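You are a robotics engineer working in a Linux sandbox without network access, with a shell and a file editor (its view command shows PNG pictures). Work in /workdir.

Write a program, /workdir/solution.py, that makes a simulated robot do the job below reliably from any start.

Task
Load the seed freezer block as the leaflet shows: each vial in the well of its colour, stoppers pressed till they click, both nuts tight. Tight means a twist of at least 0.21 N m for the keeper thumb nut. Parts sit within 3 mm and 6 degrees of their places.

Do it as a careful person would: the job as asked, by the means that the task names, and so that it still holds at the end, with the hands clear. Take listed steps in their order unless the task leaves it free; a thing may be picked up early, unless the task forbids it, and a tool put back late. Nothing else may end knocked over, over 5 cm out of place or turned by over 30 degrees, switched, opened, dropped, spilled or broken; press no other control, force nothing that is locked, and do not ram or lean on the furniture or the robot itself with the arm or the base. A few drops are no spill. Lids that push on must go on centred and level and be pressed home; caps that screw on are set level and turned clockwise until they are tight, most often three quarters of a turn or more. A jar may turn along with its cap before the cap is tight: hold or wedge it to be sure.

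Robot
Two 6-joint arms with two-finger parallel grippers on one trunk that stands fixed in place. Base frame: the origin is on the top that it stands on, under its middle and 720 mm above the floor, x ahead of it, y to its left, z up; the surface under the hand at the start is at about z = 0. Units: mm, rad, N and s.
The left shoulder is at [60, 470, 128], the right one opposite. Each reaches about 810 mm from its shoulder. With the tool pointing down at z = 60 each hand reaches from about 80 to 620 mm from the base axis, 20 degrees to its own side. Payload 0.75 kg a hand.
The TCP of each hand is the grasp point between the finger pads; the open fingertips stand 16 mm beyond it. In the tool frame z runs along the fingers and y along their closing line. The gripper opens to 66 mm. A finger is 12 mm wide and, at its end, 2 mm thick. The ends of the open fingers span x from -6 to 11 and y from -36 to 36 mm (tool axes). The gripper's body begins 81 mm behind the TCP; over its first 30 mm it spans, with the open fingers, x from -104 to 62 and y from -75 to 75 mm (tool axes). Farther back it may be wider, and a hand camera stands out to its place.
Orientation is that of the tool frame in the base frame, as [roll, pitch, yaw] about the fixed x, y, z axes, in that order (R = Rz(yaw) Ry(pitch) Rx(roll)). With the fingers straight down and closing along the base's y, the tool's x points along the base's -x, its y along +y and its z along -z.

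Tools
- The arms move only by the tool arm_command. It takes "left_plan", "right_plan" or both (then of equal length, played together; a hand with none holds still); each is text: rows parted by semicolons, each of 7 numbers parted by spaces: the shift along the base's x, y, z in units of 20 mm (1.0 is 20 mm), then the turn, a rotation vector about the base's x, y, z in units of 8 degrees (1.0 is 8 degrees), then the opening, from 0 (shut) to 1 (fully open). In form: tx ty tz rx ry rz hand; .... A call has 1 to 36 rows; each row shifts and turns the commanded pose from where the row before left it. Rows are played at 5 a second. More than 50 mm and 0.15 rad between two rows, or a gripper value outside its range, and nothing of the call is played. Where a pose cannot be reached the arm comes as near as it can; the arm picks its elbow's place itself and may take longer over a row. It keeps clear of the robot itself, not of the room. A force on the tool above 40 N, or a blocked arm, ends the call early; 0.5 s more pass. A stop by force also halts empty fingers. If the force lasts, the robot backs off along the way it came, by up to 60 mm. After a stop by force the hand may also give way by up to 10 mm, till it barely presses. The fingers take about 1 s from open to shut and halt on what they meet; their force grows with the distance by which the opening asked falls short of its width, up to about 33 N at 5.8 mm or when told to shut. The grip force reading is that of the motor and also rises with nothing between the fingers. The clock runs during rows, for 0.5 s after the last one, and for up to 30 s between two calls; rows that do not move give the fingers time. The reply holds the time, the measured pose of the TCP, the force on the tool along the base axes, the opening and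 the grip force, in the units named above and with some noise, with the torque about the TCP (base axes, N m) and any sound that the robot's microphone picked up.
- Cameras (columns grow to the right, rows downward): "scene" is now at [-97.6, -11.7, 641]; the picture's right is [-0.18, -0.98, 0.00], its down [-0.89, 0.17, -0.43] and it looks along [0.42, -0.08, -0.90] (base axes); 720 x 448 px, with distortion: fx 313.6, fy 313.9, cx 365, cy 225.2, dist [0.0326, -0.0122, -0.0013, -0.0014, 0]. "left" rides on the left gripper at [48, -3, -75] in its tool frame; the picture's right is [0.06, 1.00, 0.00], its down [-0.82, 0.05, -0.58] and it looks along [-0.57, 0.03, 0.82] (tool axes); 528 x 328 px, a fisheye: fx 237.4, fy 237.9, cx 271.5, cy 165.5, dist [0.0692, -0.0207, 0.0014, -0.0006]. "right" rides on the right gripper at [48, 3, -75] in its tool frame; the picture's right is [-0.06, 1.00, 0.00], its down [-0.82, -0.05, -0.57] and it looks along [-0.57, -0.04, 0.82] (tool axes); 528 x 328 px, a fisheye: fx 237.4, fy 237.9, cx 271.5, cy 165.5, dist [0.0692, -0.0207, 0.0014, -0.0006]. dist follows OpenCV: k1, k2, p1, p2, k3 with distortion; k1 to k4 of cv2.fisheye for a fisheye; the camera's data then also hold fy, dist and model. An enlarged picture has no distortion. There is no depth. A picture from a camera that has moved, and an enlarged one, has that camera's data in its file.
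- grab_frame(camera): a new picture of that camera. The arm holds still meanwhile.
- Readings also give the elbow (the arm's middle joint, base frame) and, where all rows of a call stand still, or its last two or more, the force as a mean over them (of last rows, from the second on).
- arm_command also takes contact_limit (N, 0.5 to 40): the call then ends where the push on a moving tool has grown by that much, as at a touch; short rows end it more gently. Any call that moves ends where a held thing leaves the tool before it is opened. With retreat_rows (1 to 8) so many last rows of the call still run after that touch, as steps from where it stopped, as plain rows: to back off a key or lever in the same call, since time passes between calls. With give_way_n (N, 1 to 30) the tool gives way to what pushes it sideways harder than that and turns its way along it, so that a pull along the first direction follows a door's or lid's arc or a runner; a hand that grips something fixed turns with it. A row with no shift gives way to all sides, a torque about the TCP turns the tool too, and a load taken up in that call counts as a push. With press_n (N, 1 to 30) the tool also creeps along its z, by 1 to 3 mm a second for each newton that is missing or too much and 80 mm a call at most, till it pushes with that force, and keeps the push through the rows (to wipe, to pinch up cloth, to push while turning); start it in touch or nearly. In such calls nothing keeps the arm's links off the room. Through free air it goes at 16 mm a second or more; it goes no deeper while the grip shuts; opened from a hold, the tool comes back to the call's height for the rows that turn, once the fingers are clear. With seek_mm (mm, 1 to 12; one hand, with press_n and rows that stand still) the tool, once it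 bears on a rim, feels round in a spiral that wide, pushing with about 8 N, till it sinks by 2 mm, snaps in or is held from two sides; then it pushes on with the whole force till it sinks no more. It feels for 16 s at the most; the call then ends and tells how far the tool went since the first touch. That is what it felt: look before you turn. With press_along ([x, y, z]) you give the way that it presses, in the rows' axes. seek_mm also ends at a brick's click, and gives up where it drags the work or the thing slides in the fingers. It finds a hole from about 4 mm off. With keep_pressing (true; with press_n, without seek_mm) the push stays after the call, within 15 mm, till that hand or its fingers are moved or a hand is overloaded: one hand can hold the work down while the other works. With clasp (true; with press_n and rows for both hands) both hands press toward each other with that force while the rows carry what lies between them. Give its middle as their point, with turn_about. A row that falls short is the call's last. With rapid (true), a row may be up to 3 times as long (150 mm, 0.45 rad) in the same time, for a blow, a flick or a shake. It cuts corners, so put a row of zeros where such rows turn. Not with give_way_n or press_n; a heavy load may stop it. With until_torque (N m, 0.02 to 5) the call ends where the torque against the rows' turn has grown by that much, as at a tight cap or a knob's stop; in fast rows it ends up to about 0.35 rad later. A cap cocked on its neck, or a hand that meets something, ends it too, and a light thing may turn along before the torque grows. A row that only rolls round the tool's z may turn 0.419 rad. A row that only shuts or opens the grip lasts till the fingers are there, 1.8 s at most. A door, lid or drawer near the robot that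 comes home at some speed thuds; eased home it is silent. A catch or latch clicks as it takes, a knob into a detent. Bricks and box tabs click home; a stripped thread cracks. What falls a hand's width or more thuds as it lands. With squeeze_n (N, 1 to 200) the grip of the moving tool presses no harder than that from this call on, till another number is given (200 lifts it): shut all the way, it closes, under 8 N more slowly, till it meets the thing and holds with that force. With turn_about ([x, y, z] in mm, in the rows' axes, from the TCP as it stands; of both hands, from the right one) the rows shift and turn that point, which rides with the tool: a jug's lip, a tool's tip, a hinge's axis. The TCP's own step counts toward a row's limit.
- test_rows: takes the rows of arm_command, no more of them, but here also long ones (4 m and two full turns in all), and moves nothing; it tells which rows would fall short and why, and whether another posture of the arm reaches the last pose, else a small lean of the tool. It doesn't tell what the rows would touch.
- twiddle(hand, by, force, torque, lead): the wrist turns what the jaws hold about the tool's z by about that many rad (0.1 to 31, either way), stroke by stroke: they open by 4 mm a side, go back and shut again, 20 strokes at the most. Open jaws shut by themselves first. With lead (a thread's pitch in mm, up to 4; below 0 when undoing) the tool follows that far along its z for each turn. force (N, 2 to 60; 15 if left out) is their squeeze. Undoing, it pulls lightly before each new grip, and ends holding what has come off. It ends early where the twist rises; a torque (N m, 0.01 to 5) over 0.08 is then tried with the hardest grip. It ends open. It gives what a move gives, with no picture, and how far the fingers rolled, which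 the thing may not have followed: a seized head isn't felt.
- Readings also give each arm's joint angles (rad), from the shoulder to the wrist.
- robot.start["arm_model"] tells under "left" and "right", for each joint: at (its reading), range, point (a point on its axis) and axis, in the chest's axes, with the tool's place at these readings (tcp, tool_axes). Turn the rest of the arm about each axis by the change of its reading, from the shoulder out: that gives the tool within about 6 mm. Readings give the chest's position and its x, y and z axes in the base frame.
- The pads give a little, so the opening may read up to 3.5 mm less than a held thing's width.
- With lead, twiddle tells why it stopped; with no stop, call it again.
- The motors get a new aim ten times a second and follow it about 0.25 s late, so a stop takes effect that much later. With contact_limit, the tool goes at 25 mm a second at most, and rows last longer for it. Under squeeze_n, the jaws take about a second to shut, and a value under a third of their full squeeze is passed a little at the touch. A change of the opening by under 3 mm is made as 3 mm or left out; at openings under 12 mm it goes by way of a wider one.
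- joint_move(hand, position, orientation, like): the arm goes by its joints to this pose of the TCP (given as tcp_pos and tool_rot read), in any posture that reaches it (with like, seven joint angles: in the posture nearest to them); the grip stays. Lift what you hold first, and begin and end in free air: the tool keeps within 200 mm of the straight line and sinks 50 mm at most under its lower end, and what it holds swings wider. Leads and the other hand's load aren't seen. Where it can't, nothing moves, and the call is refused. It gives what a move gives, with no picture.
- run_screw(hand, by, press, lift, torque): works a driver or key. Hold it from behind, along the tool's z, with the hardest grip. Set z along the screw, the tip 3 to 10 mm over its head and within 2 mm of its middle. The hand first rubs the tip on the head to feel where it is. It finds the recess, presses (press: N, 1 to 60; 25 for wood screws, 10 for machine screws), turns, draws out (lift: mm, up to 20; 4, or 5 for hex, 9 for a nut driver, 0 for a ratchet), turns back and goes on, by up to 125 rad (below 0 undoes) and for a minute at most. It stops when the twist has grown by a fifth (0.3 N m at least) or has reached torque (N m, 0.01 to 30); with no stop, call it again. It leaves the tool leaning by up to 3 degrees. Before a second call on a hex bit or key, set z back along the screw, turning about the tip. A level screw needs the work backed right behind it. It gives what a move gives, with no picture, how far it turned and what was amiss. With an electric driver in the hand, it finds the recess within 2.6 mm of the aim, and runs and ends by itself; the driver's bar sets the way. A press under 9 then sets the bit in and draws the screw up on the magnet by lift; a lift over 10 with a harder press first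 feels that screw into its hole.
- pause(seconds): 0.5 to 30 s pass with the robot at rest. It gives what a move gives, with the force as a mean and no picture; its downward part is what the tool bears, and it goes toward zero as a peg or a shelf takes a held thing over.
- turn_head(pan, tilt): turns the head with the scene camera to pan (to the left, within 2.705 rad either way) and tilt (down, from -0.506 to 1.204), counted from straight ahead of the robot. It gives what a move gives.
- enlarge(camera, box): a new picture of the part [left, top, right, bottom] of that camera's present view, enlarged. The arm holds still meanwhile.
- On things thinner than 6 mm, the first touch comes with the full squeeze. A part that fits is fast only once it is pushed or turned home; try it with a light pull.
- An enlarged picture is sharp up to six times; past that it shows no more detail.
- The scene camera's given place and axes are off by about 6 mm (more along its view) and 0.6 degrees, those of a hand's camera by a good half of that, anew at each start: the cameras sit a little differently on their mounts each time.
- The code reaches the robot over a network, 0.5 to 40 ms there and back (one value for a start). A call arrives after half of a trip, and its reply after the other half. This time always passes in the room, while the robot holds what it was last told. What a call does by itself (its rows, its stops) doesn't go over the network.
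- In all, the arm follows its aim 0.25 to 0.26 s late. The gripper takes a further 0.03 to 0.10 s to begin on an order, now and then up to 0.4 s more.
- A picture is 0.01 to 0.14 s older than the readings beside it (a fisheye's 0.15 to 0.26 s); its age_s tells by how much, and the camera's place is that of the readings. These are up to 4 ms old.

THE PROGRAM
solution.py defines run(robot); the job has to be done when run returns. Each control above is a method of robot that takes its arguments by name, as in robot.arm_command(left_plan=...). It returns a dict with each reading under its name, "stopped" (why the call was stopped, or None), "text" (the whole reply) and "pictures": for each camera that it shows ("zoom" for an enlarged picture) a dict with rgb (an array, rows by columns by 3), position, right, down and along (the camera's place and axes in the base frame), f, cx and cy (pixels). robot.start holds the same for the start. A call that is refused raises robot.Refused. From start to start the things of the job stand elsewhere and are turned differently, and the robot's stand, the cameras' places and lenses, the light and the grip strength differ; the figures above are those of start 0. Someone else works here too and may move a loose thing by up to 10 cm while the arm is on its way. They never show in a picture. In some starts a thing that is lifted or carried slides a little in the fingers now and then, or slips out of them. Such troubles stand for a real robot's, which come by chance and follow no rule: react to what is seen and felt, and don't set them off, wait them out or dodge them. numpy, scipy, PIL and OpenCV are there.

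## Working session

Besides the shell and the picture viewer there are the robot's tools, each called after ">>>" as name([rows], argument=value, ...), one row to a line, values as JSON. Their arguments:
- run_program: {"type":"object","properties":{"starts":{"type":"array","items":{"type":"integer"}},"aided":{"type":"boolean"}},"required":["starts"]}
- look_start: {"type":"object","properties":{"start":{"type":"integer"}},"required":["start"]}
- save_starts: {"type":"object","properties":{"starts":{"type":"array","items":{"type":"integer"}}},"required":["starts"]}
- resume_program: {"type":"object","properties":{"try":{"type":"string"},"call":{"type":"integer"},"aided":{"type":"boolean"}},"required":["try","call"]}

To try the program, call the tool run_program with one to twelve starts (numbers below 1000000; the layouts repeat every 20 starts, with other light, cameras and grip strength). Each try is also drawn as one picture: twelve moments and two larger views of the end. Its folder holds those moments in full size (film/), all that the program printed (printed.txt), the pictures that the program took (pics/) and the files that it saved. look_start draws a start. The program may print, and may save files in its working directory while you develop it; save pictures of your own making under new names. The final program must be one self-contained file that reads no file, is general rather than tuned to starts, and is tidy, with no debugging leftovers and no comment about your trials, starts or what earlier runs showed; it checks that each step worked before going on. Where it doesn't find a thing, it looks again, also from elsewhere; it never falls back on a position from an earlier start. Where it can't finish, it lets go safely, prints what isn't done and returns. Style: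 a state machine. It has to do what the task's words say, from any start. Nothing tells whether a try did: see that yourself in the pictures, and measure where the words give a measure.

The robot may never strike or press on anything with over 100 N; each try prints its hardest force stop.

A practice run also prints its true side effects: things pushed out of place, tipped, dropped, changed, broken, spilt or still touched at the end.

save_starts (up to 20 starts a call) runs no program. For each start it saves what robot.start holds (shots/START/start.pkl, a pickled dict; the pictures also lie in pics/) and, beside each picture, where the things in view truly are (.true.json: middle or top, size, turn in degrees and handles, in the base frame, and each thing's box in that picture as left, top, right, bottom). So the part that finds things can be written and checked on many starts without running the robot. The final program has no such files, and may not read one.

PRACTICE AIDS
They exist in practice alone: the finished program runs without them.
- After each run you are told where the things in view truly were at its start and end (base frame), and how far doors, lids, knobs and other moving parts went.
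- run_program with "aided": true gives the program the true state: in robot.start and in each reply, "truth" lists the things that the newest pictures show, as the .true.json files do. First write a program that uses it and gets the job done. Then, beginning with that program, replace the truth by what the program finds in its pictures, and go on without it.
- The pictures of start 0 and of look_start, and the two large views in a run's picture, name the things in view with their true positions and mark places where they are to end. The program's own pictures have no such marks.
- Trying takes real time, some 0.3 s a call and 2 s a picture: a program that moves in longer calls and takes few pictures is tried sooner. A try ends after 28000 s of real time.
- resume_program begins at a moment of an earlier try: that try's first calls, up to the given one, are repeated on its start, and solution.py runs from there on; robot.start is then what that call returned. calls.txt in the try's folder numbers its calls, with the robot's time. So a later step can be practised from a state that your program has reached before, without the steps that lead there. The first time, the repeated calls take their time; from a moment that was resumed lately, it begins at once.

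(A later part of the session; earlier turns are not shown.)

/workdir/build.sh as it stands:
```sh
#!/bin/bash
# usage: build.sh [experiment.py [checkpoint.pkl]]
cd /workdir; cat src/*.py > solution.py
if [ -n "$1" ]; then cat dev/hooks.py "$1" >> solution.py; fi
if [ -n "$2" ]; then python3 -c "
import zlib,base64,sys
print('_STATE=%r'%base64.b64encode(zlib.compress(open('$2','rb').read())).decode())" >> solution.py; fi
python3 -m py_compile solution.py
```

```bash
cd /workdir && cat src/80_job.py
```

```text
# ---------------------------------------------------------------- the job

# Where to try next, around the aim, when a part doesn't go in: x, y and the plate's turn.
PECKS = np.array([(0, 0, 0), (0, 0, 0), (1, 0, 0), (-1, 0, 0), (0, 1, 0), (0, -1, 0), (0, 0, 0.01), (0, 0, -0.01),
                  (1.4, 1.4, 0), (-1.4, -1.4, 0), (-1.4, 1.4, 0), (1.4, -1.4, 0)])
ENTERING = ((2.5, 0.5), (4.0, 1.5), (4.5, 3.5), (7.0, 4.0))     # how deep a part is aimed, and the push on it
PRESS_FORCES = (6, 10, 14, 18, 21, 24)
NUT_PITCH = 1.0
ENOUGH_TWIST = 0.31     # N m as the wrist's motor reads it: what is asked, the joint's friction and a margin
AMPLE_TWIST = 0.38
MOST_TROUBLES = 10      # in one step


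class Job:
    """The state machine. Each state is a method that returns the name of the next."""

    def __init__(self, robot):
        self.robot = robot
        self.hands = [Hand(robot, side) for side in ("left", "right")]
        self.world = World(self.hands)
        for hand in self.hands:
            hand.world = self.world
        self.calibration = Calibration(self.hands)
        self.random = np.random.default_rng(0)
        self.picture = None     # the first survey
        self.calibrated = False
        self.steps = list(STEPS)
        self.plan = None
        self.goal = None        # the tool pose that is being made for
        self.begin_step()

    def begin_step(self):
        self.troubles = 0
        self.looks_due = 0      # at the seat, while the part may have been left there
        self.presses = 0
        self.turned = 0.0
        self.firm = False       # whether the stopper has clicked, or the nut is tight
        self.world.bad_poses = []

    def run(self):
        state = "get_ready"
        while state:
            try:
                state = getattr(self, state)()
            except (Trouble, self.robot.Refused) as trouble:
                self.troubles += 1
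                print(f"While fitting {self.step.words}: {trouble}")
                state = "recover" if self.troubles < MOST_TROUBLES else "give_up"

    @property
    def step(self):
        return self.steps[0]

    @property
    def hand(self):
        return self.plan.hand

    @property
    def seat(self):
        return self.world.block @ self.step.seat

    def park(self, but=None):
        for hand in self.hands:
            if hand is not but:
                hand.park()

    # getting to know the table

    def scene_view(self, picture):
        return View(picture, camera_pose(picture) @ small_pose(self.calibration.scene_error))

    def find_rings(self, view):
        where = Scan(view, self.world).block()
        fit = where is not None and locate(view, rings_outline, where, 8, [10, 10, 10, 0.03, 0.03, 0.05])
        return fit if fit and fit.share > 0.4 else None

    def map_table(self, view):
        scan = Scan(view, self.world)
        self.world.table = scan.table()
        found = {"rack": scan.rack(), "leaflet": scan.leaflet()}
        self.world.places.update({name: where for name, where in found.items() if where is not None})
        self.world.loose = []
        self.world.update(scan)

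    def get_ready(self):
        self.park()
        for pan in (0.0, 0.4, -0.4):
            self.picture = survey_picture(self.robot, pan)
            view = self.scene_view(self.picture)
            fit = self.find_rings(view)
            if fit:
                self.calibration.new_block_place(fit.pose)
                self.calibration.add("scene", camera_pose(self.picture), view, fit)
                self.calibration.solve()
                self.world.places["block"] = self.calibration.block
                self.map_table(self.scene_view(self.picture))
                return "calibrate"
        raise Trouble("the block isn't to be seen")

    def calibrate(self):
        for hand in self.hands:
            sightings = self.calibration.sightings[hand]
            for tool in calibration_poses(hand, self.world, 8, self.random) if len(sightings) < 6 else ():
                hand.travel(tool)
                reach = 40 if len(sightings) < 3 else 15
                view, fit = hand.sight_block(rings_outline, reach, [10, 10, 10, 0.07, 0.07, 0.07])
                if fit.share > 0.7 and fit.count > 120:
                    self.calibration.add(hand, hand.motors(), view, fit)
                    self.calibration.solve()
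                    self.world.places["block"] = self.calibration.block
            hand.park()
            if len(sightings) < 6:
                raise Trouble(f"the {hand.side} hand's camera hasn't seen the block well enough")
        self.map_table(self.scene_view(self.picture))
        self.calibrated = True
        return "choose"

    def survey(self, pan):
        """Looks at the whole table again."""
        self.park()
        view = self.scene_view(survey_picture(self.robot, pan))
        fit = self.find_rings(view)
        if fit and (apart(fit.pose, self.world.block) > 4 or abs(yaw_of(inverse(fit.pose) @ self.world.block)) > 0.03):
            self.world.places["block"] = flat_pose(*fit.pose[:2, 3], yaw_of(fit.pose))
        self.world.update(Scan(view, self.world))

    def search(self):
        """Looks for a missing part with the scene camera, also turned aside, and then with the hands' cameras."""
        for pan in (0.0, 0.4, -0.4):
            self.survey(pan)
            if self.candidates():
                return "choose"
        for hand in self.hands:
            for reach, heading in lattice([230, 400, 520], [-0.2, 0.3, 0.75, 1.15]):
                heading *= -np.sign(hand.kin.shoulder[1])
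                place = hand.kin.shoulder * [1, 1, 0] + about(2, heading) @ [reach, 0, 0]
                tool = pose(place + 170 * UP, tool_rotation(heading, reach / 1500))
                if clearance(hand, tool, FULL_OPENING, self.world.solids()) > 10:
                    hand.travel(tool)
                    hand.scan(place, 150)
                    if self.candidates():
                        return "choose"
            hand.park()
        self.troubles += MOST_TROUBLES / 2
        raise Trouble(f"no {self.step.name} is to be seen")

    # taking a part

    def candidates(self):
        return self.world.nearest(self.step.name, self.seat[:3, 3])

    def choose(self):
        if not self.candidates():
            return "search"
        plans = (plan_step(self.hands, part, self.seat, self.world) for part in self.candidates()[:2])
        plan = plan_clearing(self.hands, self.steps, self.world) or min(plans, key=lambda plan: plan.cost)
        if plan.cost > TOO_COSTLY:
            raise Trouble(f"neither hand can move the {self.step.name}")
        self.plan = plan
        self.park(but=self.hand)
        return "sight_studs" if self.step.kind == "plate" and plan.spot is None else "approach"

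    def hover_over_seat(self, rise):
        hand = self.hand
        self.goal = hand.cheapest(*ways_to_put(hand, self.plan.part, self.seat, self.plan.grip, self.world))
        hand.lift()
        hand.travel(raised(hand, self.goal, max(CARRY_HEIGHT - self.step.height, rise)))
        hand.go_above(self.goal, rise)

    def sight_studs(self):
        """The plate will hide the block, so the hand looks at that first, from where it will hold the plate."""
        self.hover_over_seat(30)
        self.hand.find_block()
        return "approach"

    def approach(self):
        hand, part = self.hand, self.plan.part
        self.goal, expected = hand.cheapest(*ways_to_take(hand, part, self.plan.grip, self.world)), part.pose
        hand.lift()
        hand.opening = FULL_OPENING
        hand.travel(raised(hand, self.goal, CARRY_HEIGHT - part.pose[2, 3] / 2))
        hand.scan(part.middle, 160 if part.kind == "plate" else 110)
        if part not in self.world.loose or apart(part.pose, expected) > 10:
            self.troubles += 0.5
            return "choose" if self.troubles < MOST_TROUBLES else "give_up"
        goal = hand.cheapest(*ways_to_take(hand, part, self.plan.grip, self.world))
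        if np.linalg.norm(pose_vector(inverse(goal) @ self.goal)[3:]) > 0.2:
            hand.travel(raised(hand, goal, CARRY_HEIGHT - part.pose[2, 3] / 2))
        self.goal = goal
        return "grasp"

    def follow_part(self, reach):
        """Looks at the part to be gripped and aims anew. Returns how far it was off."""
        part = self.plan.part
        where = self.hand.find(part, reach)
        if where is None:
            self.world.loose = [other for other in self.world.loose if other is not part]
            self.goal = None
            raise Trouble(f"the {part.name} isn't where it was")
        off, self.goal, part.pose = apart(where, part.pose), where @ inverse(levelled(part.pose)) @ self.goal, where
        return off

    def close_in(self):
        """From just above the part, brings the fingers round it by sight and shuts them."""
        hand, part = self.hand, self.plan.part
        if not any(self.follow_part(12) < 3 for _ in range(4)):
            raise Trouble(f"the {part.name} is moving")
        hand.go_above(self.goal, 2)
        for _ in range(3):
            hand.settle(self.goal, 1.0, 1.2)
            if self.follow_part(5) < 1.2:
                break
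        if np.linalg.norm((hand.tool() - self.goal)[:3, 3]) > 5:
            raise Trouble(f"the fingers don't get round the {part.name}")
        hand.shut_on(part)

    def grasp(self):
        hand, part = self.hand, self.plan.part
        hand.opening = GRIPS[part.kind].opening
        hand.go_above(self.goal, clear_of(part.kind))
        self.close_in()
        self.world.loose.remove(part)
        self.goal = None
        hand.lift()
        hand.sight_load()
        return "carry"

    # putting it in its place

    def carry(self):
        spot = self.plan.spot
        self.goal = self.hand.bring_over(self.seat if spot is None else spot)
        return "insert" if spot is None else "set_down"

    def set_down(self):
        self.hand.set_down(self.plan.spot)
        return "choose"

    def gone_in(self):
        """Whether the held part is below its entry; of the plate, both ends."""
        ends = [(*stud, 0) for stud in STUDS] if self.step.kind == "plate" else [(0, 0, 0)]
        return carry(inverse(self.hand.block) @ self.hand.load(), ends)[:, 2].max() < self.step.entry - 2.7

    def enters(self, entry):
        """Lowers the held part from just above a pose, pushing more and more. A nut would tilt under the last push."""
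        hand = self.hand
        hand.settle(hand.aim_at(shifted(entry, 3.5 * UP)), 0.55, 1.5, hand.held[:3, 3])
        for deep, force in ENTERING[:-1] if self.step.kind == "nut" else ENTERING:
            hand.move(hand.aim_at(shifted(entry, -deep * UP)), 2.5, push=-force * UP)
            if self.gone_in():
                hand.bear_down(hand.block @ self.step.seat)
                hand.sight_load()
                return self.gone_in()
        return False

    def insert(self):
        hand, step = self.hand, self.step
        depth = step.entry - step.height
        hand.sounds, self.looks_due, self.turned = "", 3, 0.0
        for peck in PECKS * (1 if step.kind in ("nut", "plate") else 1.8):
            hand.go_above(hand.aim_at(self.seat), depth + 13)
            if step.kind == "nut":
                hand.find_stud(step.place)
                hand.move(shifted(hand.aim_at(self.seat), (depth + 10) * UP))
            elif step.kind != "plate":
                hand.find_block()
            hand.sight_load()
            if self.enters(hand.block @ step.seat @ flat_pose(*peck, depth)):
                return self.fastening() if hand.holds_well() else "release"
        raise Trouble(f"the {step.name} doesn't go in")

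    def fastening(self):
        return {"stopper": "press", "nut": "turn_nut"}.get(self.step.kind, "release")

    def press(self):
        hand, aim = self.hand, self.hand.tool()
        for force in PRESS_FORCES:
            if "snap" in hand.sounds or hand.press(shifted(aim, (hand.tool() - aim)[2, 3] * UP), force):
                break
        hand.follow([hand.tool()], push=0 * UP)
        self.presses += 1
        self.firm = "snap" in hand.sounds
        return "release"

    def stroke(self, angles):
        """Poses that turn the held nut clockwise by some angles, as far as the arm can follow."""
        hand = self.hand
        nut = pose(hand.load()[:3, 3])
        screw = pose(np.outer(angles, -UP) * NUT_PITCH / (2 * np.pi), about(2, -angles))
        tools = nut @ screw @ inverse(nut) @ hand.tool()
        room = clearance(hand, shifted(tools, 5 * UP), GRIPS["nut"].width, self.world.solids())
        return tools[:np.cumprod((strain(hand, tools) < 6) & (room > 0)).sum()]

    def turn_nut(self):
        hand, tools = self.hand, self.stroke(-CLOCKWISE[1:])
        stopped = len(tools) and hand.follow(tools, push=-UP, until_torque=0.15)
        self.turned += 0.5 + len(tools) * -CLOCKWISE[1]
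        self.world.drag_block(self.step.place, hand.load())
        if stopped and hand.load()[2, 3] < NUT_SEATED + 2:
            return "tighten"
        if self.turned > 70:
            self.turned = 40
            self.troubles += 2
            raise Trouble("the nut doesn't run down")
        return "regrip"

    def tighten(self):
        """Turns on slowly till the twist is ample. A weak grip may slip sooner, but must have borne enough."""
        hand, twists = self.hand, [0.0]
        for tool in self.stroke(np.arange(1, 20) * 0.04):
            hand.follow([tool], push=0 * UP)
            twists.append(hand.motor_torques()[5] / -tool[2, 2])
            if min(twists[-2:]) > AMPLE_TWIST:
                break
        self.world.drag_block(self.step.place, hand.load())
        self.firm = np.minimum(twists[1:], twists[:-1]).max(initial=0) > ENOUGH_TWIST
        return "release" if self.firm else "regrip"

    def regrip(self):
        """Takes a new hold of a stopper or a nut that is on its seat."""
        hand, part = self.hand, self.plan.part
        if hand.part:
            hand.let_go()
            hand.go_above(hand.tool(), clear_of(part.kind))
        if part.kind == "nut":
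            self.plan.hand, self.goal = plan_stroke(self.hands, part, self.world)
        else:
            self.goal = hand.cheapest(*ways_to_take(hand, part, self.plan.grip, self.world))
        self.park(but=self.hand)
        self.hand.opening = GRIPS[part.kind].opening
        self.hand.travel(raised(self.hand, self.goal, clear_of(part.kind)))
        self.close_in()
        return self.fastening()

    def release(self):
        self.hand.let_go()
        self.hand.go_above(self.hand.tool(), clear_of(self.step.kind))
        return "check"

    def check(self):
        """Looks at the seat: the part is home, or needs more work there, or has to be taken again."""
        step, part = self.step, self.plan.part
        home = part.pose = self.world.block @ step.home
        part.pose = self.hand.find(part, 5, np.arange(0, step.entry - home[2, 3] + 1, 5))
        if part.pose is None:
            self.looks_due, part.pose = self.looks_due - 1, home
            raise Trouble(f"the {part.name} isn't on its seat")
        if apart(part.pose, home) > 6 or part.pose[2, 3] > step.height + 3.5:
            self.looks_due = 0
            self.world.loose.append(part)
            raise Trouble(f"the {part.name} sits badly")
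        if step.kind in ("stopper", "nut") and not self.firm:
            if self.presses >= 3:
                self.presses = 0
                self.troubles += MOST_TROUBLES / 2
                raise Trouble("the stopper doesn't click")
            return "regrip"
        self.world.seated.append(Part(step.kind, step.home, step.colour))
        self.steps.pop(0)
        self.begin_step()
        return "choose" if self.steps else "finish"

    # troubles and ends

    def recover(self):
        """Gets clear, and takes up the step again from what is then seen."""
        if self.goal is not None:
            self.world.bad_poses.append(self.goal)
        self.goal = None
        for hand in self.hands:
            fastened = self.turned or self.firm
            if hand.opening == 0 and (fastened or not hand.part or not hand.grips(hand.part.kind)):
                hand.let_go()
            hand.lift()
        if not self.calibrated:
            return "get_ready"
        self.survey(0.0)
        if self.plan and self.hand.part:
            self.looks_due = 0
            if self.troubles < 2 and self.hand.part.kind != "plate":
                return "carry"
            self.hand.put_aside()
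        elif self.looks_due:
            self.hover_over_seat(clear_of(self.step.kind) + 12)
            return "check"
        return "choose"

    def give_up(self):
        for hand in self.hands:
            with suppress(Trouble, self.robot.Refused):
                if hand.part and hand.grips(hand.part.kind) and not (self.turned or self.firm):
                    hand.put_aside()
            with suppress(Trouble, self.robot.Refused):
                hand.let_go()
                hand.park()
        print("Not done:", ", ".join(step.words for step in self.steps))

    def finish(self):
        with suppress(Trouble, self.robot.Refused):
            self.park()
        print("The block is loaded.")


def run(robot):
    Job(robot).run()
```

```bash
cd /workdir && ./build.sh dev/trace.py && rm -rf tmp/src_042 && cp -r src tmp/src_042 && cat dev/summ.py
```

```text
import sys,re,pickle,numpy as np
for run in sys.argv[1:]:
    T=open(run+'/dbg.txt').read().splitlines(); out=[]
    st=[l for l in T if ' == ' in l]
    print(run.split('/')[-1],st[-1][:80])
    cur=''
    for i,l in enumerate(T):
        if ' == ' in l: cur=l.split(' == ')[1].split(' t=')[0]
        if 'TROUBLE' in l or 'Error' in l or ('STOPPED' in l and 'torque' not in l) or 'GONE' in l or 'SPOT' in l: print('    ',cur,'|',l[:150])
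        m=re.search(r'load \w+ chg \[([^\]]*)\]',l)
        if m:
            c=np.array(m.group(1).split(),float)
            if np.abs(c[:3]).max()>3 or np.abs(c[3:]).max()>4: print('    ',cur,'|',l[:150])
    txt='\n'.join(T)
    segs=re.split(r'\n(?=\[\d+\] == )',txt); ins=[(s.count('settled'),s.split(' == ')[1].split(' t=')[0]) for s in segs if '== insert' in s[:30]]
    print('     pecks',[(n,w[11:]) for n,w in ins if n>1],'presses',[s.count('  press ') for s in segs if '== press' in s[:30]],'strokes',txt.count('== turn_nut'),'twists',[re.findall(r'tq (\S+)',s)[-2:] for s in segs if '== tighten' in s[:30]])
```

>>> run_program(starts=[100,101,102,103,104,105,106,107,108,109,110,111], aided=false)

```text
start 100: the program ran to its end; ended at 1279 s after 775 calls; force stops 0; side effects: none; picture: runs/042_start100/film.png
truly, at the start (base frame, mm): seed freezer block middle [317.0, -83.0, 50.0], turned 109.0 degrees; seed vial middle [486.0, -145.0, 31.0], turned -50.0 degrees; seed vial middle [318.0, 388.0, 31.0], turned -95.0 degrees; seed vial middle [548.0, 189.0, 31.0], turned -68.0 degrees; seed vial middle [198.0, 148.0, 31.0], turned -114.0 degrees; seed vial middle [420.0, 309.0, 31.0], turned 73.0 degrees; seed vial middle [459.0, -5.0, 31.0], turned -104.0 degrees; seed vial middle [137.0, 196.0, 31.0], turned 137.0 degrees; silica gel cartridge middle [472.0, 137.0, 36.0], turned 101.0 degrees; keeper plate middle [573.0, -390.0, 12.0], turned -150.0 degrees; stopper middle [207.0, -434.0, 10.0], turned 174.0 degrees; stopper middle [540.0, -147.0, 10.0], turned -80.0 degrees; stopper middle [251.0, -261.0, 10.0], turned 67.0 degrees; stopper middle [260.0, -351.0, 10.0], turned -11.0 degrees; stopper middle [389.0,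 -361.0, 10.0], turned -118.0 degrees; stopper middle [382.0, -272.0, 10.0], turned 165.0 degrees
truly, at the end (base frame, mm): seed freezer block middle [317.0, -83.0, 50.0], turned 109.0 degrees; seed vial middle [362.0, -140.0, 41.0], turned -37.0 degrees; seed vial middle [347.0, -97.0, 41.0], turned -158.0 degrees; seed vial middle [331.0, -53.0, 41.0], turned -131.0 degrees; seed vial middle [317.0, -9.0, 41.0], turned -43.0 degrees; seed vial middle [317.0, -155.0, 41.0], turned 175.0 degrees; seed vial middle [301.0, -112.0, 41.0], turned 111.0 degrees; seed vial middle [287.0, -68.0, 41.0], turned 157.0 degrees; silica gel cartridge middle [272.0, -25.0, 46.0], turned 60.0 degrees; keeper plate middle [316.0, -83.0, 96.0], turned -71.0 degrees; stopper middle [331.0, -53.0, 74.0], turned -77.0 degrees; stopper middle [287.0, -68.0, 74.0], turned -46.0 degrees; stopper middle [317.0, -155.0, 74.0], turned 72.0 degrees; stopper middle [347.0, -97.0, 74.0], turned 7.0 degrees; stopper middle [362.0, -140.0, 74.0], turned -92.0 degrees; stopper middle [301.0, -112.0, 74.0], turned -168.0 degrees
While fitting the green vial's stopper: the stopper isn't where it was
The block is loaded.

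start 101: the program ran to its end; ended at 1245 s after 799 calls; force stops 0; side effects: none; picture: runs/042_start101/film.png
truly, at the start (base frame, mm): seed freezer block middle [292.0, 41.0, 50.0], turned -79.0 degrees; seed vial middle [66.0, 309.0, 31.0], turned 163.0 degrees; seed vial middle [466.0, 238.0, 31.0], turned 131.0 degrees; seed vial middle [383.0, 329.0, 31.0], turned 84.0 degrees; seed vial middle [433.0, 141.0, 31.0], turned -2.0 degrees; seed vial middle [143.0, 160.0, 31.0], turned -109.0 degrees; seed vial middle [445.0, 187.0, 31.0], turned 68.0 degrees; seed vial middle [264.0, 487.0, 31.0], turned 171.0 degrees; silica gel cartridge middle [429.0, 66.0, 36.0], turned -144.0 degrees; keeper plate middle [431.0, -99.0, 12.0], turned 89.0 degrees; stopper middle [118.0, 72.0, 10.0], turned -9.0 degrees; stopper middle [289.0, -370.0, 10.0], turned 23.0 degrees; stopper middle [23.0, -311.0, 10.0], turned -18.0 degrees; stopper middle [289.0, -204.0, 10.0], turned -128.0 degrees; stopper middle [292.0, -307.0, 10.0], turned -174.0 degrees; stopper middle [129.0, -205.0, 10.0], turned 106.0 degrees
truly, at the end (base frame, mm): seed freezer block middle [291.0, 41.0, 50.0], turned -79.0 degrees; seed vial middle [254.0, 104.0, 41.0], turned 112.0 degrees; seed vial middle [263.0, 59.0, 41.0], turned 107.0 degrees; seed vial middle [272.0, 14.0, 41.0], turned 42.0 degrees; seed vial middle [281.0, -32.0, 41.0], turned 31.0 degrees; seed vial middle [301.0, 113.0, 41.0], turned -90.0 degrees; seed vial middle [310.0, 69.0, 41.0], turned 47.0 degrees; seed vial middle [319.0, 23.0, 41.0], turned 108.0 degrees; silica gel cartridge middle [328.0, -22.0, 46.0], turned -140.0 degrees; keeper plate middle [290.0, 40.0, 96.0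], turned 101.0 degrees; stopper middle [301.0, 113.0, 74.0], turned 18.0 degrees; stopper middle [263.0, 59.0, 74.0], turned 66.0 degrees; stopper middle [281.0, -32.0, 74.0], turned -58.0 degrees; stopper middle [254.0, 104.0, 74.0], turned -121.0 degrees; stopper middle [272.0, 14.0, 74.0], turned -140.0 degrees; stopper middle [319.0, 23.0, 74.0], turned 96.0 degrees
The block is loaded.

start 102: the program ran to its end; ended at 1379 s after 948 calls; force stops 0; side effects: none; picture: runs/042_start102/film.png
truly, at the start (base frame, mm): seed freezer block middle [379.0, 124.0, 50.0], turned 174.0 degrees; seed vial middle [202.0, 287.0, 31.0], turned 97.0 degrees; seed vial middle [379.0, 1.0, 31.0], turned -102.0 degrees; seed vial middle [583.0, 108.0, 31.0], turned -102.0 degrees; seed vial middle [517.0, 451.0, 31.0], turned -82.0 degrees; seed vial middle [469.0, 243.0, 31.0], turned -81.0 degrees; seed vial middle [629.0, 314.0, 31.0], turned -49.0 degrees; seed vial middle [557.0, 293.0, 31.0], turned -78.0 degrees; silica gel cartridge middle [556.0, 397.0, 36.0], turned 8.0 degrees; keeper plate middle [485.0, -216.0, 12.0], turned 74.0 degrees; stopper middle [462.0, -29.0, 10.0], turned -164.0 degrees; stopper middle [225.0, 13.0, 10.0], turned -127.0 degrees; stopper middle [143.0, 66.0, 10.0], turned -156.0 degrees; stopper middle [368.0, -138.0, 10.0], turned 166.0 degrees; stopper middle [235.0, -102.0, 10.0], turned 72.0 degrees; stopper middle [309.0, -155.0, 10.0], turned 146.0 degrees
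truly, at the end (base frame, mm): seed freezer block middle [379.0, 129.0, 50.0], turned 175.0 degrees; seed vial middle [450.0, 147.0, 41.0], turned 73.0 degrees; seed vial middle [404.0, 151.0, 41.0], turned -92.0 degrees; seed vial middle [358.0, 155.0, 41.0], turned -99.0 degrees; seed vial middle [311.0, 159.0, 41.0], turned 55.0 degrees; seed vial middle [446.0, 99.0, 41.0], turned -72.0 degrees; seed vial middle [400.0, 103.0, 41.0], turned -92.0 degrees; seed vial middle [354.0, 108.0, 41.0], turned -76.0 degrees; silica gel cartridge middle [308.0, 111.0, 47.0], turned -27.0 degrees; keeper plate middle [378.0, 129.0, 96.0], turned 175.0 degrees; stopper middle [400.0, 103.0, 74.0], turned -154.0 degrees; stopper middle [446.0, 99.0, 74.0], turned -87.0 degrees; stopper middle [354.0, 108.0, 74.0], turned -132.0 degrees; stopper middle [311.0, 159.0, 74.0], turned 42.0 degrees; stopper middle [450.0, 147.0, 74.0], turned 103.0 degrees; stopper middle [404.0, 151.0, 74.0], turned -173.0 degrees
The block is loaded.

start 103: the program ran to its end; ended at 1194 s after 758 calls; force stops 0; side effects: none; picture: runs/042_start103/film.png
truly, at the start (base frame, mm): seed freezer block middle [352.0, -22.0, 50.0], turned -90.0 degrees; seed vial middle [467.0, 6.0, 31.0], turned -61.0 degrees; seed vial middle [215.0, 108.0, 31.0], turned 15.0 degrees; seed vial middle [452.0, 54.0, 31.0], turned 159.0 degrees; seed vial middle [480.0, 313.0, 31.0], turned -131.0 degrees; seed vial middle [533.0, 92.0, 31.0], turned -122.0 degrees; seed vial middle [342.0, 412.0, 31.0], turned -45.0 degrees; seed vial middle [463.0, 103.0, 31.0], turned -162.0 degrees; silica gel cartridge middle [401.0, 142.0, 36.0], turned -140.0 degrees; keeper plate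 middle [453.0, -438.0, 12.0], turned -153.0 degrees; stopper middle [97.0, -317.0, 10.0], turned 45.0 degrees; stopper middle [154.0, -210.0, 10.0], turned 169.0 degrees; stopper middle [476.0, -104.0, 10.0], turned -88.0 degrees; stopper middle [325.0, -311.0, 10.0], turned -85.0 degrees; stopper middle [203.0, -328.0, 10.0], turned -179.0 degrees; stopper middle [250.0, -131.0, 10.0], turned -111.0 degrees
truly, at the end (base frame, mm): seed freezer block middle [351.0, -22.0, 50.0], turned -90.0 degrees; seed vial middle [328.0, 47.0, 41.0], turned 0.0 degrees; seed vial middle [328.0, 1.0, 41.0], turned 5.0 degrees; seed vial middle [328.0, -45.0, 41.0], turned 145.0 degrees; seed vial middle [328.0, -91.0, 41.0], turned -173.0 degrees; seed vial middle [376.0, 48.0, 41.0], turned 171.0 degrees; seed vial middle [376.0, 1.0, 41.0], turned -81.0 degrees; seed vial middle [376.0, -45.0, 41.0], turned -177.0 degrees; silica gel cartridge middle [375.0, -92.0, 46.0], turned -162.0 degrees; keeper plate middle [351.0, -23.0, 96.0], turned -90.0 degrees; stopper middle [328.0, -91.0, 74.0], turned 22.0 degrees; stopper middle [328.0, 47.0, 74.0], turned 162.0 degrees; stopper middle [376.0, 48.0, 74.0], turned -94.0 degrees; stopper middle [376.0, -45.0, 74.0], turned -62.0 degrees; stopper middle [328.0, 1.0, 74.0], turned -163.0 degrees; stopper middle [328.0, -45.0, 74.0], turned -118.0 degrees
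The block is loaded.

start 104: the program ran to its end; ended at 563 s after 448 calls; force stops 6, the hardest at 40 N; side effects: none; picture: runs/042_start104/film.png
truly, at the start (base frame, mm): seed freezer block middle [375.0, 76.0, 50.0], turned 172.0 degrees; seed vial middle [276.0, 424.0, 31.0], turned 120.0 degrees; seed vial middle [157.0, 88.0, 31.0], turned -83.0 degrees; seed vial middle [167.0, 245.0, 31.0], turned -173.0 degrees; seed vial middle [559.0, 122.0, 31.0], turned 15.0 degrees; seed vial middle [568.0, 223.0, 31.0], turned -105.0 degrees; seed vial middle [209.0, 82.0, 31.0], turned 33.0 degrees; seed vial middle [489.0, 253.0, 31.0], turned 0.0 degrees; silica gel cartridge middle [573.0, 282.0, 36.0], turned -164.0 degrees; keeper plate middle [559.0, -351.0, 12.0], turned 163.0 degrees; stopper middle [311.0, -285.0, 10.0], turned -115.0 degrees; stopper middle [230.0, -134.0, 10.0], turned -29.0 degrees; stopper middle [223.0, -77.0, 10.0], turned 143.0 degrees; stopper middle [329.0, -192.0, 10.0], turned 109.0 degrees; stopper middle [551.0, -86.0, 10.0], turned 38.0 degrees; stopper middle [455.0, -95.0, 10.0], turned 35.0 degrees
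truly, at the end (base frame, mm): seed freezer block middle [375.0, 76.0, 50.0], turned 172.0 degrees; seed vial middle [447.0, 90.0, 41.0], turned 51.0 degrees; seed vial middle [402.0, 97.0, 41.0], turned -53.0 degrees; seed vial middle [356.0, 103.0, 41.0], turned -159.0 degrees; seed vial middle [310.0, 109.0, 41.0], turned -46.0 degrees; seed vial middle [440.0, 43.0, 41.0], turned -136.0 degrees; seed vial middle [394.0, 50.0, 41.0], turned 48.0 degrees; seed vial middle [349.0, 56.0, 41.0], turned -31.0 degrees; silica gel cartridge middle [303.0, 62.0, 46.0], turned 53.0 degrees; keeper plate middle [559.0, -351.0, 12.0], turned 163.0 degrees; stopper middle [311.0, -285.0, 10.0], turned -115.0 degrees; stopper middle [230.0, -134.0, 10.0], turned -29.0 degrees; stopper middle [394.0, 50.0, 74.0], turned 165.0 degrees; stopper middle [329.0, -192.0, 10.0], turned 109.0 degrees; stopper middle [551.0, -86.0, 10.0], turned 38.0 degrees; stopper middle [440.0, 43.0, 74.0], turned 41.0 degrees
While fitting the pink vial's stopper: the stopper doesn't click
While fitting the pink vial's stopper: the stopper doesn't click
Not done: the pink vial's stopper, the red vial's stopper, the blue vial's stopper, the yellow vial's stopper, the green vial's stopper, the keeper plate, the first nut, the second nut

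start 105: the program ran to its end; ended at 1303 s after 816 calls; force stops 0; side effects: none; picture: runs/042_start105/film.png
truly, at the start (base frame, mm): seed freezer block middle [381.0, -54.0, 50.0], turned -92.0 degrees; seed vial middle [515.0, 339.0, 31.0], turned 88.0 degrees; seed vial middle [448.0, 225.0, 31.0], turned -46.0 degrees; seed vial middle [281.0, -65.0, 31.0], turned 121.0 degrees; seed vial middle [247.0, 19.0, 31.0], turned -123.0 degrees; seed vial middle [564.0, 128.0, 31.0], turned -171.0 degrees; seed vial middle [568.0, -10.0, 31.0], turned -26.0 degrees; seed vial middle [167.0, 261.0, 31.0], turned 55.0 degrees; silica gel cartridge middle [518.0, 39.0, 36.0], turned -23.0 degrees; keeper plate middle [500.0, -442.0, 12.0], turned -109.0 degrees; stopper middle [225.0, -33.0, 10.0], turned -38.0 degrees; stopper middle [326.0, -224.0, 10.0], turned -69.0 degrees; stopper middle [79.0, -125.0, 10.0], turned 68.0 degrees; stopper middle [502.0, -8.0, 10.0], turned 98.0 degrees; stopper middle [245.0, -203.0, 10.0], turned 103.0 degrees; stopper middle [340.0, -271.0, 10.0], turned 172.0 degrees
truly, at the end (base frame, mm): seed freezer block middle [380.0, -54.0, 50.0], turned -92.0 degrees; seed vial middle [358.0, 15.0, 41.0], turned 106.0 degrees; seed vial middle [357.0, -30.0, 41.0], turned -77.0 degrees; seed vial middle [356.0, -76.0, 41.0], turned 102.0 degrees; seed vial middle [355.0, -122.0, 41.0], turned -56.0 degrees; seed vial middle [406.0, 14.0, 41.0], turned 126.0 degrees; seed vial middle [406.0, -32.0, 41.0], turned -13.0 degrees; seed vial middle [404.0, -78.0, 41.0], turned 29.0 degrees; silica gel cartridge middle [402.0, -124.0, 46.0], turned -11.0 degrees; keeper plate middle [379.0, -55.0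, 96.0], turned -92.0 degrees; stopper middle [406.0, -32.0, 74.0], turned -55.0 degrees; stopper middle [404.0, -78.0, 74.0], turned -64.0 degrees; stopper middle [356.0, -76.0, 74.0], turned 28.0 degrees; stopper middle [355.0, -122.0, 74.0], turned 49.0 degrees; stopper middle [358.0, 15.0, 74.0], turned 107.0 degrees; stopper middle [357.0, -30.0, 74.0], turned -169.0 degrees
While fitting the yellow vial's stopper: the stopper isn't where it was
The block is loaded.

start 106: the program ran to its end; ended at 1243 s after 790 calls; force stops 1, the hardest at 40 N; side effects: none; picture: runs/042_start106/film.png
truly, at the start (base frame, mm): seed freezer block middle [383.0, -37.0, 50.0], turned -90.0 degrees; seed vial middle [262.0, 387.0, 31.0], turned 149.0 degrees; seed vial middle [212.0, 256.0, 31.0], turned 156.0 degrees; seed vial middle [475.0, 199.0, 31.0], turned -130.0 degrees; seed vial middle [285.0, -70.0, 31.0], turned -47.0 degrees; seed vial middle [486.0, 44.0, 31.0], turned -146.0 degrees; seed vial middle [551.0, -66.0, 31.0], turned -95.0 degrees; seed vial middle [509.0, 309.0, 31.0], turned -15.0 degrees; silica gel cartridge middle [546.0, 29.0, 36.0], turned 23.0 degrees; keeper plate middle [433.0, -448.0, 12.0], turned 113.0 degrees; stopper middle [201.0, 81.0, 10.0], turned 136.0 degrees; stopper middle [514.0, -249.0, 10.0], turned -73.0 degrees; stopper middle [370.0, -262.0, 10.0], turned -52.0 degrees; stopper middle [548.0, -157.0, 10.0], turned -67.0 degrees; stopper middle [551.0, -18.0, 10.0], turned 96.0 degrees; stopper middle [497.0, -17.0, 10.0], turned 146.0 degrees
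truly, at the end (base frame, mm): seed freezer block middle [383.0, -37.0, 50.0], turned -90.0 degrees; seed vial middle [360.0, 33.0, 41.0], turned 179.0 degrees; seed vial middle [359.0, -13.0, 41.0], turned 147.0 degrees; seed vial middle [359.0, -59.0, 41.0], turned -176.0 degrees; seed vial middle [359.0, -105.0, 41.0], turned 30.0 degrees; seed vial middle [408.0, 33.0, 41.0], turned -131.0 degrees; seed vial middle [407.0, -13.0, 41.0], turned -81.0 degrees; seed vial middle [407.0, -60.0, 41.0], turned -66.0 degrees; silica gel cartridge middle [407.0, -106.0, 47.0], turned 16.0 degrees; keeper plate middle [383.0, -37.0, 96.0], turned 90.0 degrees; stopper middle [407.0, -13.0, 74.0], turned 113.0 degrees; stopper middle [360.0, 33.0, 74.0], turned -44.0 degrees; stopper middle [407.0, -60.0, 74.0], turned -29.0 degrees; stopper middle [359.0, -13.0, 74.0], turned -41.0 degrees; stopper middle [408.0, 33.0, 74.0], turned 111.0 degrees; stopper middle [359.0, -105.0, 74.0], turned 92.0 degrees
While fitting the orange vial's stopper: the stopper isn't where it was
The block is loaded.

start 107: the program ran to its end; ended at 1333 s after 839 calls; force stops 0; side effects: none; picture: runs/042_start107/film.png
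truly, at the start (base frame, mm): seed freezer block middle [430.0, -28.0, 50.0], turned -62.0 degrees; seed vial middle [180.0, 300.0, 31.0], turned -165.0 degrees; seed vial middle [451.0, 238.0, 31.0], turned 106.0 degrees; seed vial middle [272.0, 374.0, 31.0], turned 139.0 degrees; seed vial middle [270.0, 151.0, 31.0], turned -84.0 degrees; seed vial middle [154.0, 57.0, 31.0], turned -11.0 degrees; seed vial middle [258.0, 36.0, 31.0], turned 130.0 degrees; seed vial middle [274.0, -70.0, 31.0], turned 15.0 degrees; silica gel cartridge middle [178.0, 239.0, 36.0], turned -30.0 degrees; keeper plate middle [584.0, -383.0, 12.0], turned 31.0 degrees; stopper middle [161.0, -155.0, 10.0], turned 98.0 degrees; stopper middle [255.0, -241.0, 10.0], turned 68.0 degrees; stopper middle [279.0, -121.0, 10.0], turned 59.0 degrees; stopper middle [211.0, -109.0, 10.0], turned 92.0 degrees; stopper middle [234.0, -290.0, 10.0], turned 7.0 degrees; stopper middle [355.0, -310.0, 10.0], turned 141.0 degrees
truly, at the end (base frame, mm): seed freezer block middle [429.0, -29.0, 50.0], turned -63.0 degrees; seed vial middle [376.0, 21.0, 41.0], turned 132.0 degrees; seed vial middle [397.0, -19.0, 41.0], turned 112.0 degrees; seed vial middle [418.0, -61.0, 41.0], turned -14.0 degrees; seed vial middle [439.0, -101.0, 41.0], turned -104.0 degrees; seed vial middle [419.0, 43.0, 41.0], turned 15.0 degrees; seed vial middle [440.0, 3.0, 41.0], turned 125.0 degrees; seed vial middle [461.0, -39.0, 41.0], turned 15.0 degrees; silica gel cartridge middle [481.0, -80.0, 46.0], turned -50.0 degrees; keeper plate middle [428.0, -30.0, 96.0], turned 117.0 degrees; stopper middle [376.0, 21.0, 74.0], turned 129.0 degrees; stopper middle [439.0, -101.0, 74.0], turned 69.0 degrees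; stopper middle [440.0, 3.0, 74.0], turned 47.0 degrees; stopper middle [419.0, 43.0, 74.0], turned 119.0 degrees; stopper middle [397.0, -19.0, 74.0], turned 13.0 degrees; stopper middle [461.0, -39.0, 74.0], turned 143.0 degrees
While fitting the red vial's stopper: the stopper isn't where it was
The block is loaded.

start 108: the program ran to its end; ended at 1225 s after 774 calls; force stops 0; side effects: none; picture: runs/042_start108/film.png
truly, at the start (base frame, mm): seed freezer block middle [189.0, -10.0, 50.0], turned 114.0 degrees; seed vial middle [554.0, 127.0, 31.0], turned -8.0 degrees; seed vial middle [343.0, 48.0, 31.0], turned -82.0 degrees; seed vial middle [533.0, 56.0, 31.0], turned -76.0 degrees; seed vial middle [348.0, 96.0, 31.0], turned -158.0 degrees; seed vial middle [462.0, 370.0, 31.0], turned -63.0 degrees; seed vial middle [464.0, 310.0, 31.0], turned -163.0 degrees; seed vial middle [520.0, 222.0, 31.0], turned 156.0 degrees; silica gel cartridge middle [398.0, 346.0, 36.0], turned -11.0 degrees; keeper plate middle [526.0, -153.0, 12.0], turned 98.0 degrees; stopper middle [392.0, -103.0, 10.0], turned 140.0 degrees; stopper middle [233.0, -264.0, 10.0], turned -68.0 degrees; stopper middle [428.0, -429.0, 10.0], turned -35.0 degrees; stopper middle [380.0, -284.0, 10.0], turned -92.0 degrees; stopper middle [514.0, -365.0, 10.0], turned -129.0 degrees; stopper middle [137.0, -209.0, 10.0], turned -85.0 degrees
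truly, at the end (base frame, mm): seed freezer block middle [187.0, -12.0, 50.0], turned 112.0 degrees; seed vial middle [235.0, -67.0, 41.0], turned -75.0 degrees; seed vial middle [218.0, -24.0, 41.0], turned -106.0 degrees; seed vial middle [201.0, 19.0, 41.0], turned -130.0 degrees; seed vial middle [183.0, 61.0, 41.0], turned -84.0 degrees; seed vial middle [191.0, -85.0, 41.0], turned -132.0 degrees; seed vial middle [174.0, -42.0, 41.0], turned 137.0 degrees; seed vial middle [156.0, 0.0, 41.0], turned 111.0 degrees; silica gel cartridge middle [139.0, 42.0, 46.0], turned -72.0 degrees; keeper plate middle [187.0, -13.0, 96.0], turned 112.0 degrees; stopper middle [174.0, -42.0, 74.0], turned 171.0 degrees; stopper middle [191.0, -85.0, 74.0], turned -45.0 degrees; stopper middle [201.0, 19.0, 74.0], turned 32.0 degrees; stopper middle [156.0, 0.0, 74.0], turned -40.0 degrees; stopper middle [218.0, -24.0, 74.0], turned -69.0 degrees; stopper middle [183.0, 61.0, 74.0], turned -86.0 degrees
The block is loaded.

start 109: the program ran to its end; ended at 1257 s after 808 calls; force stops 0; side effects: none; picture: runs/042_start109/film.png
truly, at the start (base frame, mm): seed freezer block middle [370.0, 89.0, 50.0], turned -81.0 degrees; seed vial middle [274.0, 285.0, 31.0], turned -155.0 degrees; seed vial middle [128.0, 275.0, 31.0], turned -124.0 degrees; seed vial middle [509.0, 492.0, 31.0], turned 139.0 degrees; seed vial middle [580.0, 357.0, 31.0], turned 108.0 degrees; seed vial middle [162.0, 105.0, 31.0], turned -98.0 degrees; seed vial middle [519.0, 80.0, 31.0], turned 35.0 degrees; seed vial middle [350.0, 513.0, 31.0], turned -155.0 degrees; silica gel cartridge middle [442.0, 404.0, 36.0], turned -82.0 degrees; keeper plate middle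 [489.0, -256.0, 12.0], turned -47.0 degrees; stopper middle [518.0, -16.0, 10.0], turned -89.0 degrees; stopper middle [193.0, -163.0, 10.0], turned 22.0 degrees; stopper middle [307.0, -92.0, 10.0], turned -42.0 degrees; stopper middle [253.0, 34.0, 10.0], turned -46.0 degrees; stopper middle [242.0, 156.0, 10.0], turned 144.0 degrees; stopper middle [538.0, -79.0, 10.0], turned -109.0 degrees
truly, at the end (base frame, mm): seed freezer block middle [368.0, 88.0, 50.0], turned -82.0 degrees; seed vial middle [334.0, 152.0, 41.0], turned -72.0 degrees; seed vial middle [341.0, 108.0, 41.0], turned -169.0 degrees; seed vial middle [347.0, 62.0, 41.0], turned 170.0 degrees; seed vial middle [353.0, 17.0, 41.0], turned 57.0 degrees; seed vial middle [382.0, 160.0, 41.0], turned -68.0 degrees; seed vial middle [388.0, 114.0, 41.0], turned -25.0 degrees; seed vial middle [395.0, 69.0, 41.0], turned 154.0 degrees; silica gel cartridge middle [401.0, 23.0, 46.0], turned -112.0 degrees; keeper plate middle [367.0, 87.0, 96.0], turned -82.0 degrees; stopper middle [353.0, 17.0, 74.0], turned -89.0 degrees; stopper middle [347.0, 62.0, 74.0], turned 157.0 degrees; stopper middle [334.0, 152.0, 74.0], turned -27.0 degrees; stopper middle [382.0, 160.0, 74.0], turned -23.0 degrees; stopper middle [388.0, 114.0, 74.0], turned 159.0 degrees; stopper middle [341.0, 108.0, 74.0], turned -86.0 degrees
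The block is loaded.

start 110: the program ran to its end; ended at 1268 s after 780 calls; force stops 0; side effects: none; picture: runs/042_start110/film.png
truly, at the start (base frame, mm): seed freezer block middle [407.0, -38.0, 50.0], turned 92.0 degrees; seed vial middle [91.0, 269.0, 31.0], turned 168.0 degrees; seed vial middle [57.0, 147.0, 31.0], turned 114.0 degrees; seed vial middle [402.0, 135.0, 31.0], turned -46.0 degrees; seed vial middle [201.0, -96.0, 31.0], turned -33.0 degrees; seed vial middle [414.0, 273.0, 31.0], turned 60.0 degrees; seed vial middle [139.0, 63.0, 31.0], turned 17.0 degrees; seed vial middle [107.0, 12.0, 31.0], turned 147.0 degrees; silica gel cartridge middle [127.0, 114.0, 36.0], turned 46.0 degrees; keeper plate middle [437.0, -450.0, 12.0], turned 97.0 degrees; stopper middle [43.0, -346.0, 10.0], turned 3.0 degrees; stopper middle [283.0, -171.0, 10.0], turned 82.0 degrees; stopper middle [126.0, -196.0, 10.0], turned 82.0 degrees; stopper middle [28.0, -123.0, 10.0], turned -13.0 degrees; stopper middle [333.0, -356.0, 10.0], turned -59.0 degrees; stopper middle [171.0, -189.0, 10.0], turned -11.0 degrees
truly, at the end (base frame, mm): seed freezer block middle [406.0, -37.0, 50.0], turned 93.0 degrees; seed vial middle [434.0, -105.0, 41.0], turned 134.0 degrees; seed vial middle [431.0, -59.0, 41.0], turned 137.0 degrees; seed vial middle [430.0, -13.0, 41.0], turned -29.0 degrees; seed vial middle [427.0, 33.0, 41.0], turned 11.0 degrees; seed vial middle [386.0, -107.0, 41.0], turned 176.0 degrees; seed vial middle [384.0, -61.0, 41.0], turned 6.0 degrees; seed vial middle [382.0, -15.0, 41.0], turned 15.0 degrees; silica gel cartridge middle [380.0, 30.0, 46.0], turned 41.0 degrees; keeper plate middle [406.0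, -37.0, 96.0], turned 93.0 degrees; stopper middle [427.0, 33.0, 74.0], turned 163.0 degrees; stopper middle [386.0, -107.0, 74.0], turned 77.0 degrees; stopper middle [431.0, -59.0, 74.0], turned 56.0 degrees; stopper middle [430.0, -13.0, 74.0], turned -64.0 degrees; stopper middle [434.0, -105.0, 74.0], turned -34.0 degrees; stopper middle [382.0, -15.0, 74.0], turned 0.0 degrees
The block is loaded.

start 111: the program ran to its end; ended at 1333 s after 872 calls; force stops 0; side effects: none; picture: runs/042_start111/film.png
truly, at the start (base frame, mm): seed freezer block middle [390.0, -29.0, 50.0], turned -92.0 degrees; seed vial middle [422.0, 156.0, 37.0], turned 53.0 degrees; seed vial middle [398.0, 379.0, 31.0], turned 131.0 degrees; seed vial middle [255.0, 32.0, 31.0], turned 70.0 degrees; seed vial middle [170.0, 305.0, 31.0], turned -37.0 degrees; seed vial middle [504.0, 34.0, 31.0], turned 161.0 degrees; seed vial middle [398.0, 325.0, 31.0], turned -28.0 degrees; seed vial middle [288.0, 156.0, 31.0], turned 100.0 degrees; silica gel cartridge middle [494.0, 83.0, 36.0], turned -127.0 degrees; keeper plate middle [603.0, -437.0, 12.0], turned 161.0 degrees; stopper middle [352.0, -440.0, 10.0], turned -23.0 degrees; stopper middle [260.0, -402.0, 10.0], turned -115.0 degrees; stopper middle [255.0, -346.0, 10.0], turned -52.0 degrees; stopper middle [516.0, -198.0, 10.0], turned -41.0 degrees; stopper middle [521.0, -135.0, 10.0], turned 45.0 degrees; stopper middle [232.0, -163.0, 10.0], turned -128.0 degrees
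truly, at the end (base frame, mm): seed freezer block middle [389.0, -29.0, 50.0], turned -92.0 degrees; seed vial middle [368.0, 42.0, 41.0], turned 120.0 degrees; seed vial middle [366.0, -5.0, 41.0], turned 69.0 degrees; seed vial middle [364.0, -51.0, 41.0], turned 45.0 degrees; seed vial middle [363.0, -97.0, 41.0], turned -51.0 degrees; seed vial middle [416.0, 40.0, 41.0], turned -149.0 degrees; seed vial middle [414.0, -6.0, 41.0], turned 105.0 degrees; seed vial middle [413.0, -53.0, 41.0], turned 75.0 degrees; silica gel cartridge middle [411.0, -100.0, 47.0], turned -114.0 degrees; keeper plate middle [388.0, -29.0, 96.0], turned -92.0 degrees; stopper middle [364.0, -51.0, 74.0], turned 28.0 degrees; stopper middle [366.0, -5.0, 74.0], turned -80.0 degrees; stopper middle [368.0, 42.0, 74.0], turned -32.0 degrees; stopper middle [414.0, -6.0, 74.0], turned -55.0 degrees; stopper middle [416.0, 40.0, 74.0], turned 50.0 degrees; stopper middle [413.0, -53.0, 74.0], turned -147.0 degrees
While fitting the purple vial: the purple vial isn't where it was
While fitting the orange vial's stopper: the stopper isn't where it was
The block is loaded.
```

```bash
cd /workdir && python3 dev/summ.py runs/042_start10[0-9] runs/042_start11[01] | cut -c1-200; grep -n "pink vial's stopper" runs/042_start104/dbg.txt | head -1
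```

```text
042_start100 [774] == finish  t=1273 cpu 54 real 1436
     grasp the green vial's stopper | [455] TROUBLE the stopper isn't where it was
     choose the first nut | [524]   plan left 3.5 tilt 0.15 [561.39 250.74   7.47] SPOT [150. -36.]
     pecks [] presses [0, 2, 1, 3, 3, 2, 1] strokes 16 twists [['0.42', '0.42'], ['0.39', '0.40']]
042_start101 [797] == finish  t=1238 cpu 53 real 1484
     pecks [(2, "red vial's stopper"), (2, "blue vial's stopper"), (2, 'keeper plate')] presses [3, 2, 1, 2, 2, 2, 2] strokes 16 twists [['0.46', '0.39'], ['0.42', '0.38']]
042_start102 [947] == finish  t=1374 cpu 56 real 1548
     grasp the yellow vial | [270]   load vial chg [-3.05 -0.52 -0.79 -0.07  2.35] grip pt [-0.79 -0.46 10.61] lean 2.6 z 123.7 0.73 61 w 22.4
     insert the yellow vial | [275]   load vial chg [ 3.32 -0.67  0.4  -0.25 -3.46] grip pt [-1.25 -0.47 10.6 ] lean 3.0 z 47.7 0.76 64 w 22.4
     insert the yellow vial | [283]   load vial chg [ 3.91  0.45 -0.55  0.19 -3.36] grip pt [-2.62 -0.18 10.54] lean 3.6 z 7.0 0.75 63 w 22.4
     choose the keeper plate | [552]   plan right 3.1 tilt 0.00 [ 481.5  -216.5    11.02] SPOT [174. -36.]
     pecks [(2, 'orange vial'), (2, 'cartridge'), (2, "blue vial's stopper"), (2, 'first nut')] presses [2, 2, 3, 0, 3, 1, 0] strokes 25 twists [['0.43', '0.46'], ['0.46', '0.40']]
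042_start103 [757] == finish  t=1190 cpu 51 real 1403
     pecks [] presses [2, 2, 2, 2, 1, 0, 2] strokes 16 twists [['0.47', '0.39'], ['0.39', '0.42']]
042_start104 [444] == give_up the pink vial's stopper t=554 cpu 36 real 606
     press the pink vial's stopper | [348] STOPPED arm_command stopped in row 2 (left hand): the force on the tool passed its limit at 40 N (the readings are from after the stop); the com
     press the pink vial's stopper | [364] STOPPED arm_command stopped in row 3 (left hand): the force on the tool passed its limit at 40 N (the readings are from after the stop); the com
     press the pink vial's stopper | [380] STOPPED arm_command stopped in row 3 (left hand): the force on the tool passed its limit at 40 N (the readings are from after the stop); the com
     check the pink vial's stopper | [384] TROUBLE the stopper doesn't click
     press the pink vial's stopper | [410] STOPPED arm_command stopped in row 2 (left hand): the force on the tool passed its limit at 40 N (the readings are from after the stop); the com
     press the pink vial's stopper | [425] STOPPED arm_command stopped in row 3 (left hand): the force on the tool passed its limit at 40 N (the readings are from after the stop); the com
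     press the pink vial's stopper | [440] STOPPED arm_command stopped in row 3 (left hand): the force on the tool passed its limit at 40 N (the readings are from after the stop); the com
     check the pink vial's stopper | [444] TROUBLE the stopper doesn't click
     pecks [] presses [2, 3, 5, 4, 6, 4, 5, 5] strokes 0 twists []
042_start105 [815] == finish  t=1299 cpu 57 real 1501
     grasp the yellow vial's stopper | [446] TROUBLE the stopper isn't where it was
     choose the second nut | [675]   plan left 3.4 tilt 0.15 [497.66 130.76   7.46] SPOT [198.  12.]
     pecks [] presses [2, 1, 0, 2, 2, 2, 2] strokes 16 twists [['0.41', '0.43'], ['0.51', '0.43']]
042_start106 [789] == finish  t=1239 cpu 57 real 1429
     grasp the orange vial's stopper | [307] TROUBLE the stopper isn't where it was
     choose the second nut | [658]   plan left 3.2 tilt 0.00 [319.89 348.28   7.43] SPOT [198. -12.]
     set_down the second nut | [676] STOPPED arm_command stopped in row 1 (left hand): the force on the tool passed its limit at 40 N (the readings are from after the stop); the com
     pecks [] presses [2, 1, 3, 0, 1, 0, 0] strokes 16 twists [['0.40', '0.50'], ['0.38', '0.41']]
042_start107 [838] == finish  t=1328 cpu 56 real 1495
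     choose the cartridge | [131]   plan left 4.1 tilt 0.00 [186.74 238.45  36.19] SPOT [198. -12.]
     grasp the red vial's stopper | [396] TROUBLE the stopper isn't where it was
     carry the green vial's stopper | [508]   load stopper chg [ 0.07 -0.07 -3.49  0.16 -0.78] grip pt [ 3.41 -0.22 10.59] lean 1.1 z 122.4 0.81 132 w 23.1
     carry the keeper plate | [542]   load plate chg [-0.11  0.01 -4.34  0.03 -0.13] grip pt [ 3.45 -0.28 11.57] lean 0.3 z 124.7 0.80 142 w 13.3
     choose the second nut | [690]   plan left 3.9 tilt 0.00 [520.66 302.04   7.51] SPOT [198. -12.]
     pecks [(2, 'keeper plate'), (2, 'second nut')] presses [0, 0, 2, 0, 2, 1, 1] strokes 16 twists [['0.41', '0.47'], ['0.43', '0.43']]
042_start108 [772] == finish  t=1218 cpu 50 real 1450
     pecks [(2, 'first nut')] presses [1, 1, 3, 2, 2, 3, 3] strokes 16 twists [['0.40', '0.42'], ['0.45', '0.44']]
042_start109 [807] == finish  t=1251 cpu 53 real 1473
     insert the green vial's stopper | [471]   load stopper chg [-0.57 -0.11  0.47  0.27  4.02] grip pt [2.61 0.01 7.94] lean 3.2 z 65.3 0.90 117 w 23.9
     pecks [(4, 'keeper plate')] presses [3, 2, 1, 0, 1, 1, 2] strokes 20 twists [['0.44', '0.47'], ['0.42', '0.48']]
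042_start110 [778] == finish  t=1262 cpu 52 real 1458
     choose the red vial | [157]   plan left 3.2 tilt 0.00 [ 97.64 269.11  30.87] SPOT [198. -12.]
     pecks [] presses [0, 3, 2, 2, 0, 1, 2] strokes 16 twists [['0.39', '0.41'], ['0.39', '0.40']]
042_start111 [871] == finish  t=1329 cpu 61 real 1555
     grasp the purple vial | [57] TROUBLE the purple vial isn't where it was
     grasp the orange vial's stopper | [344] TROUBLE the stopper isn't where it was
     choose the second nut | [731]   plan left 4.2 tilt 0.30 [524.86 144.11   7.48] SPOT [198.  12.]
     pecks [(2, 'purple vial'), (3, "green vial's stopper")] presses [2, 2, 2, 3, 3, 4, 1] strokes 16 twists [['0.43', '0.45'], ['0.41', '0.48']]
246:[316] == choose the pink vial's stopper t=423 cpu 30 real 452
```

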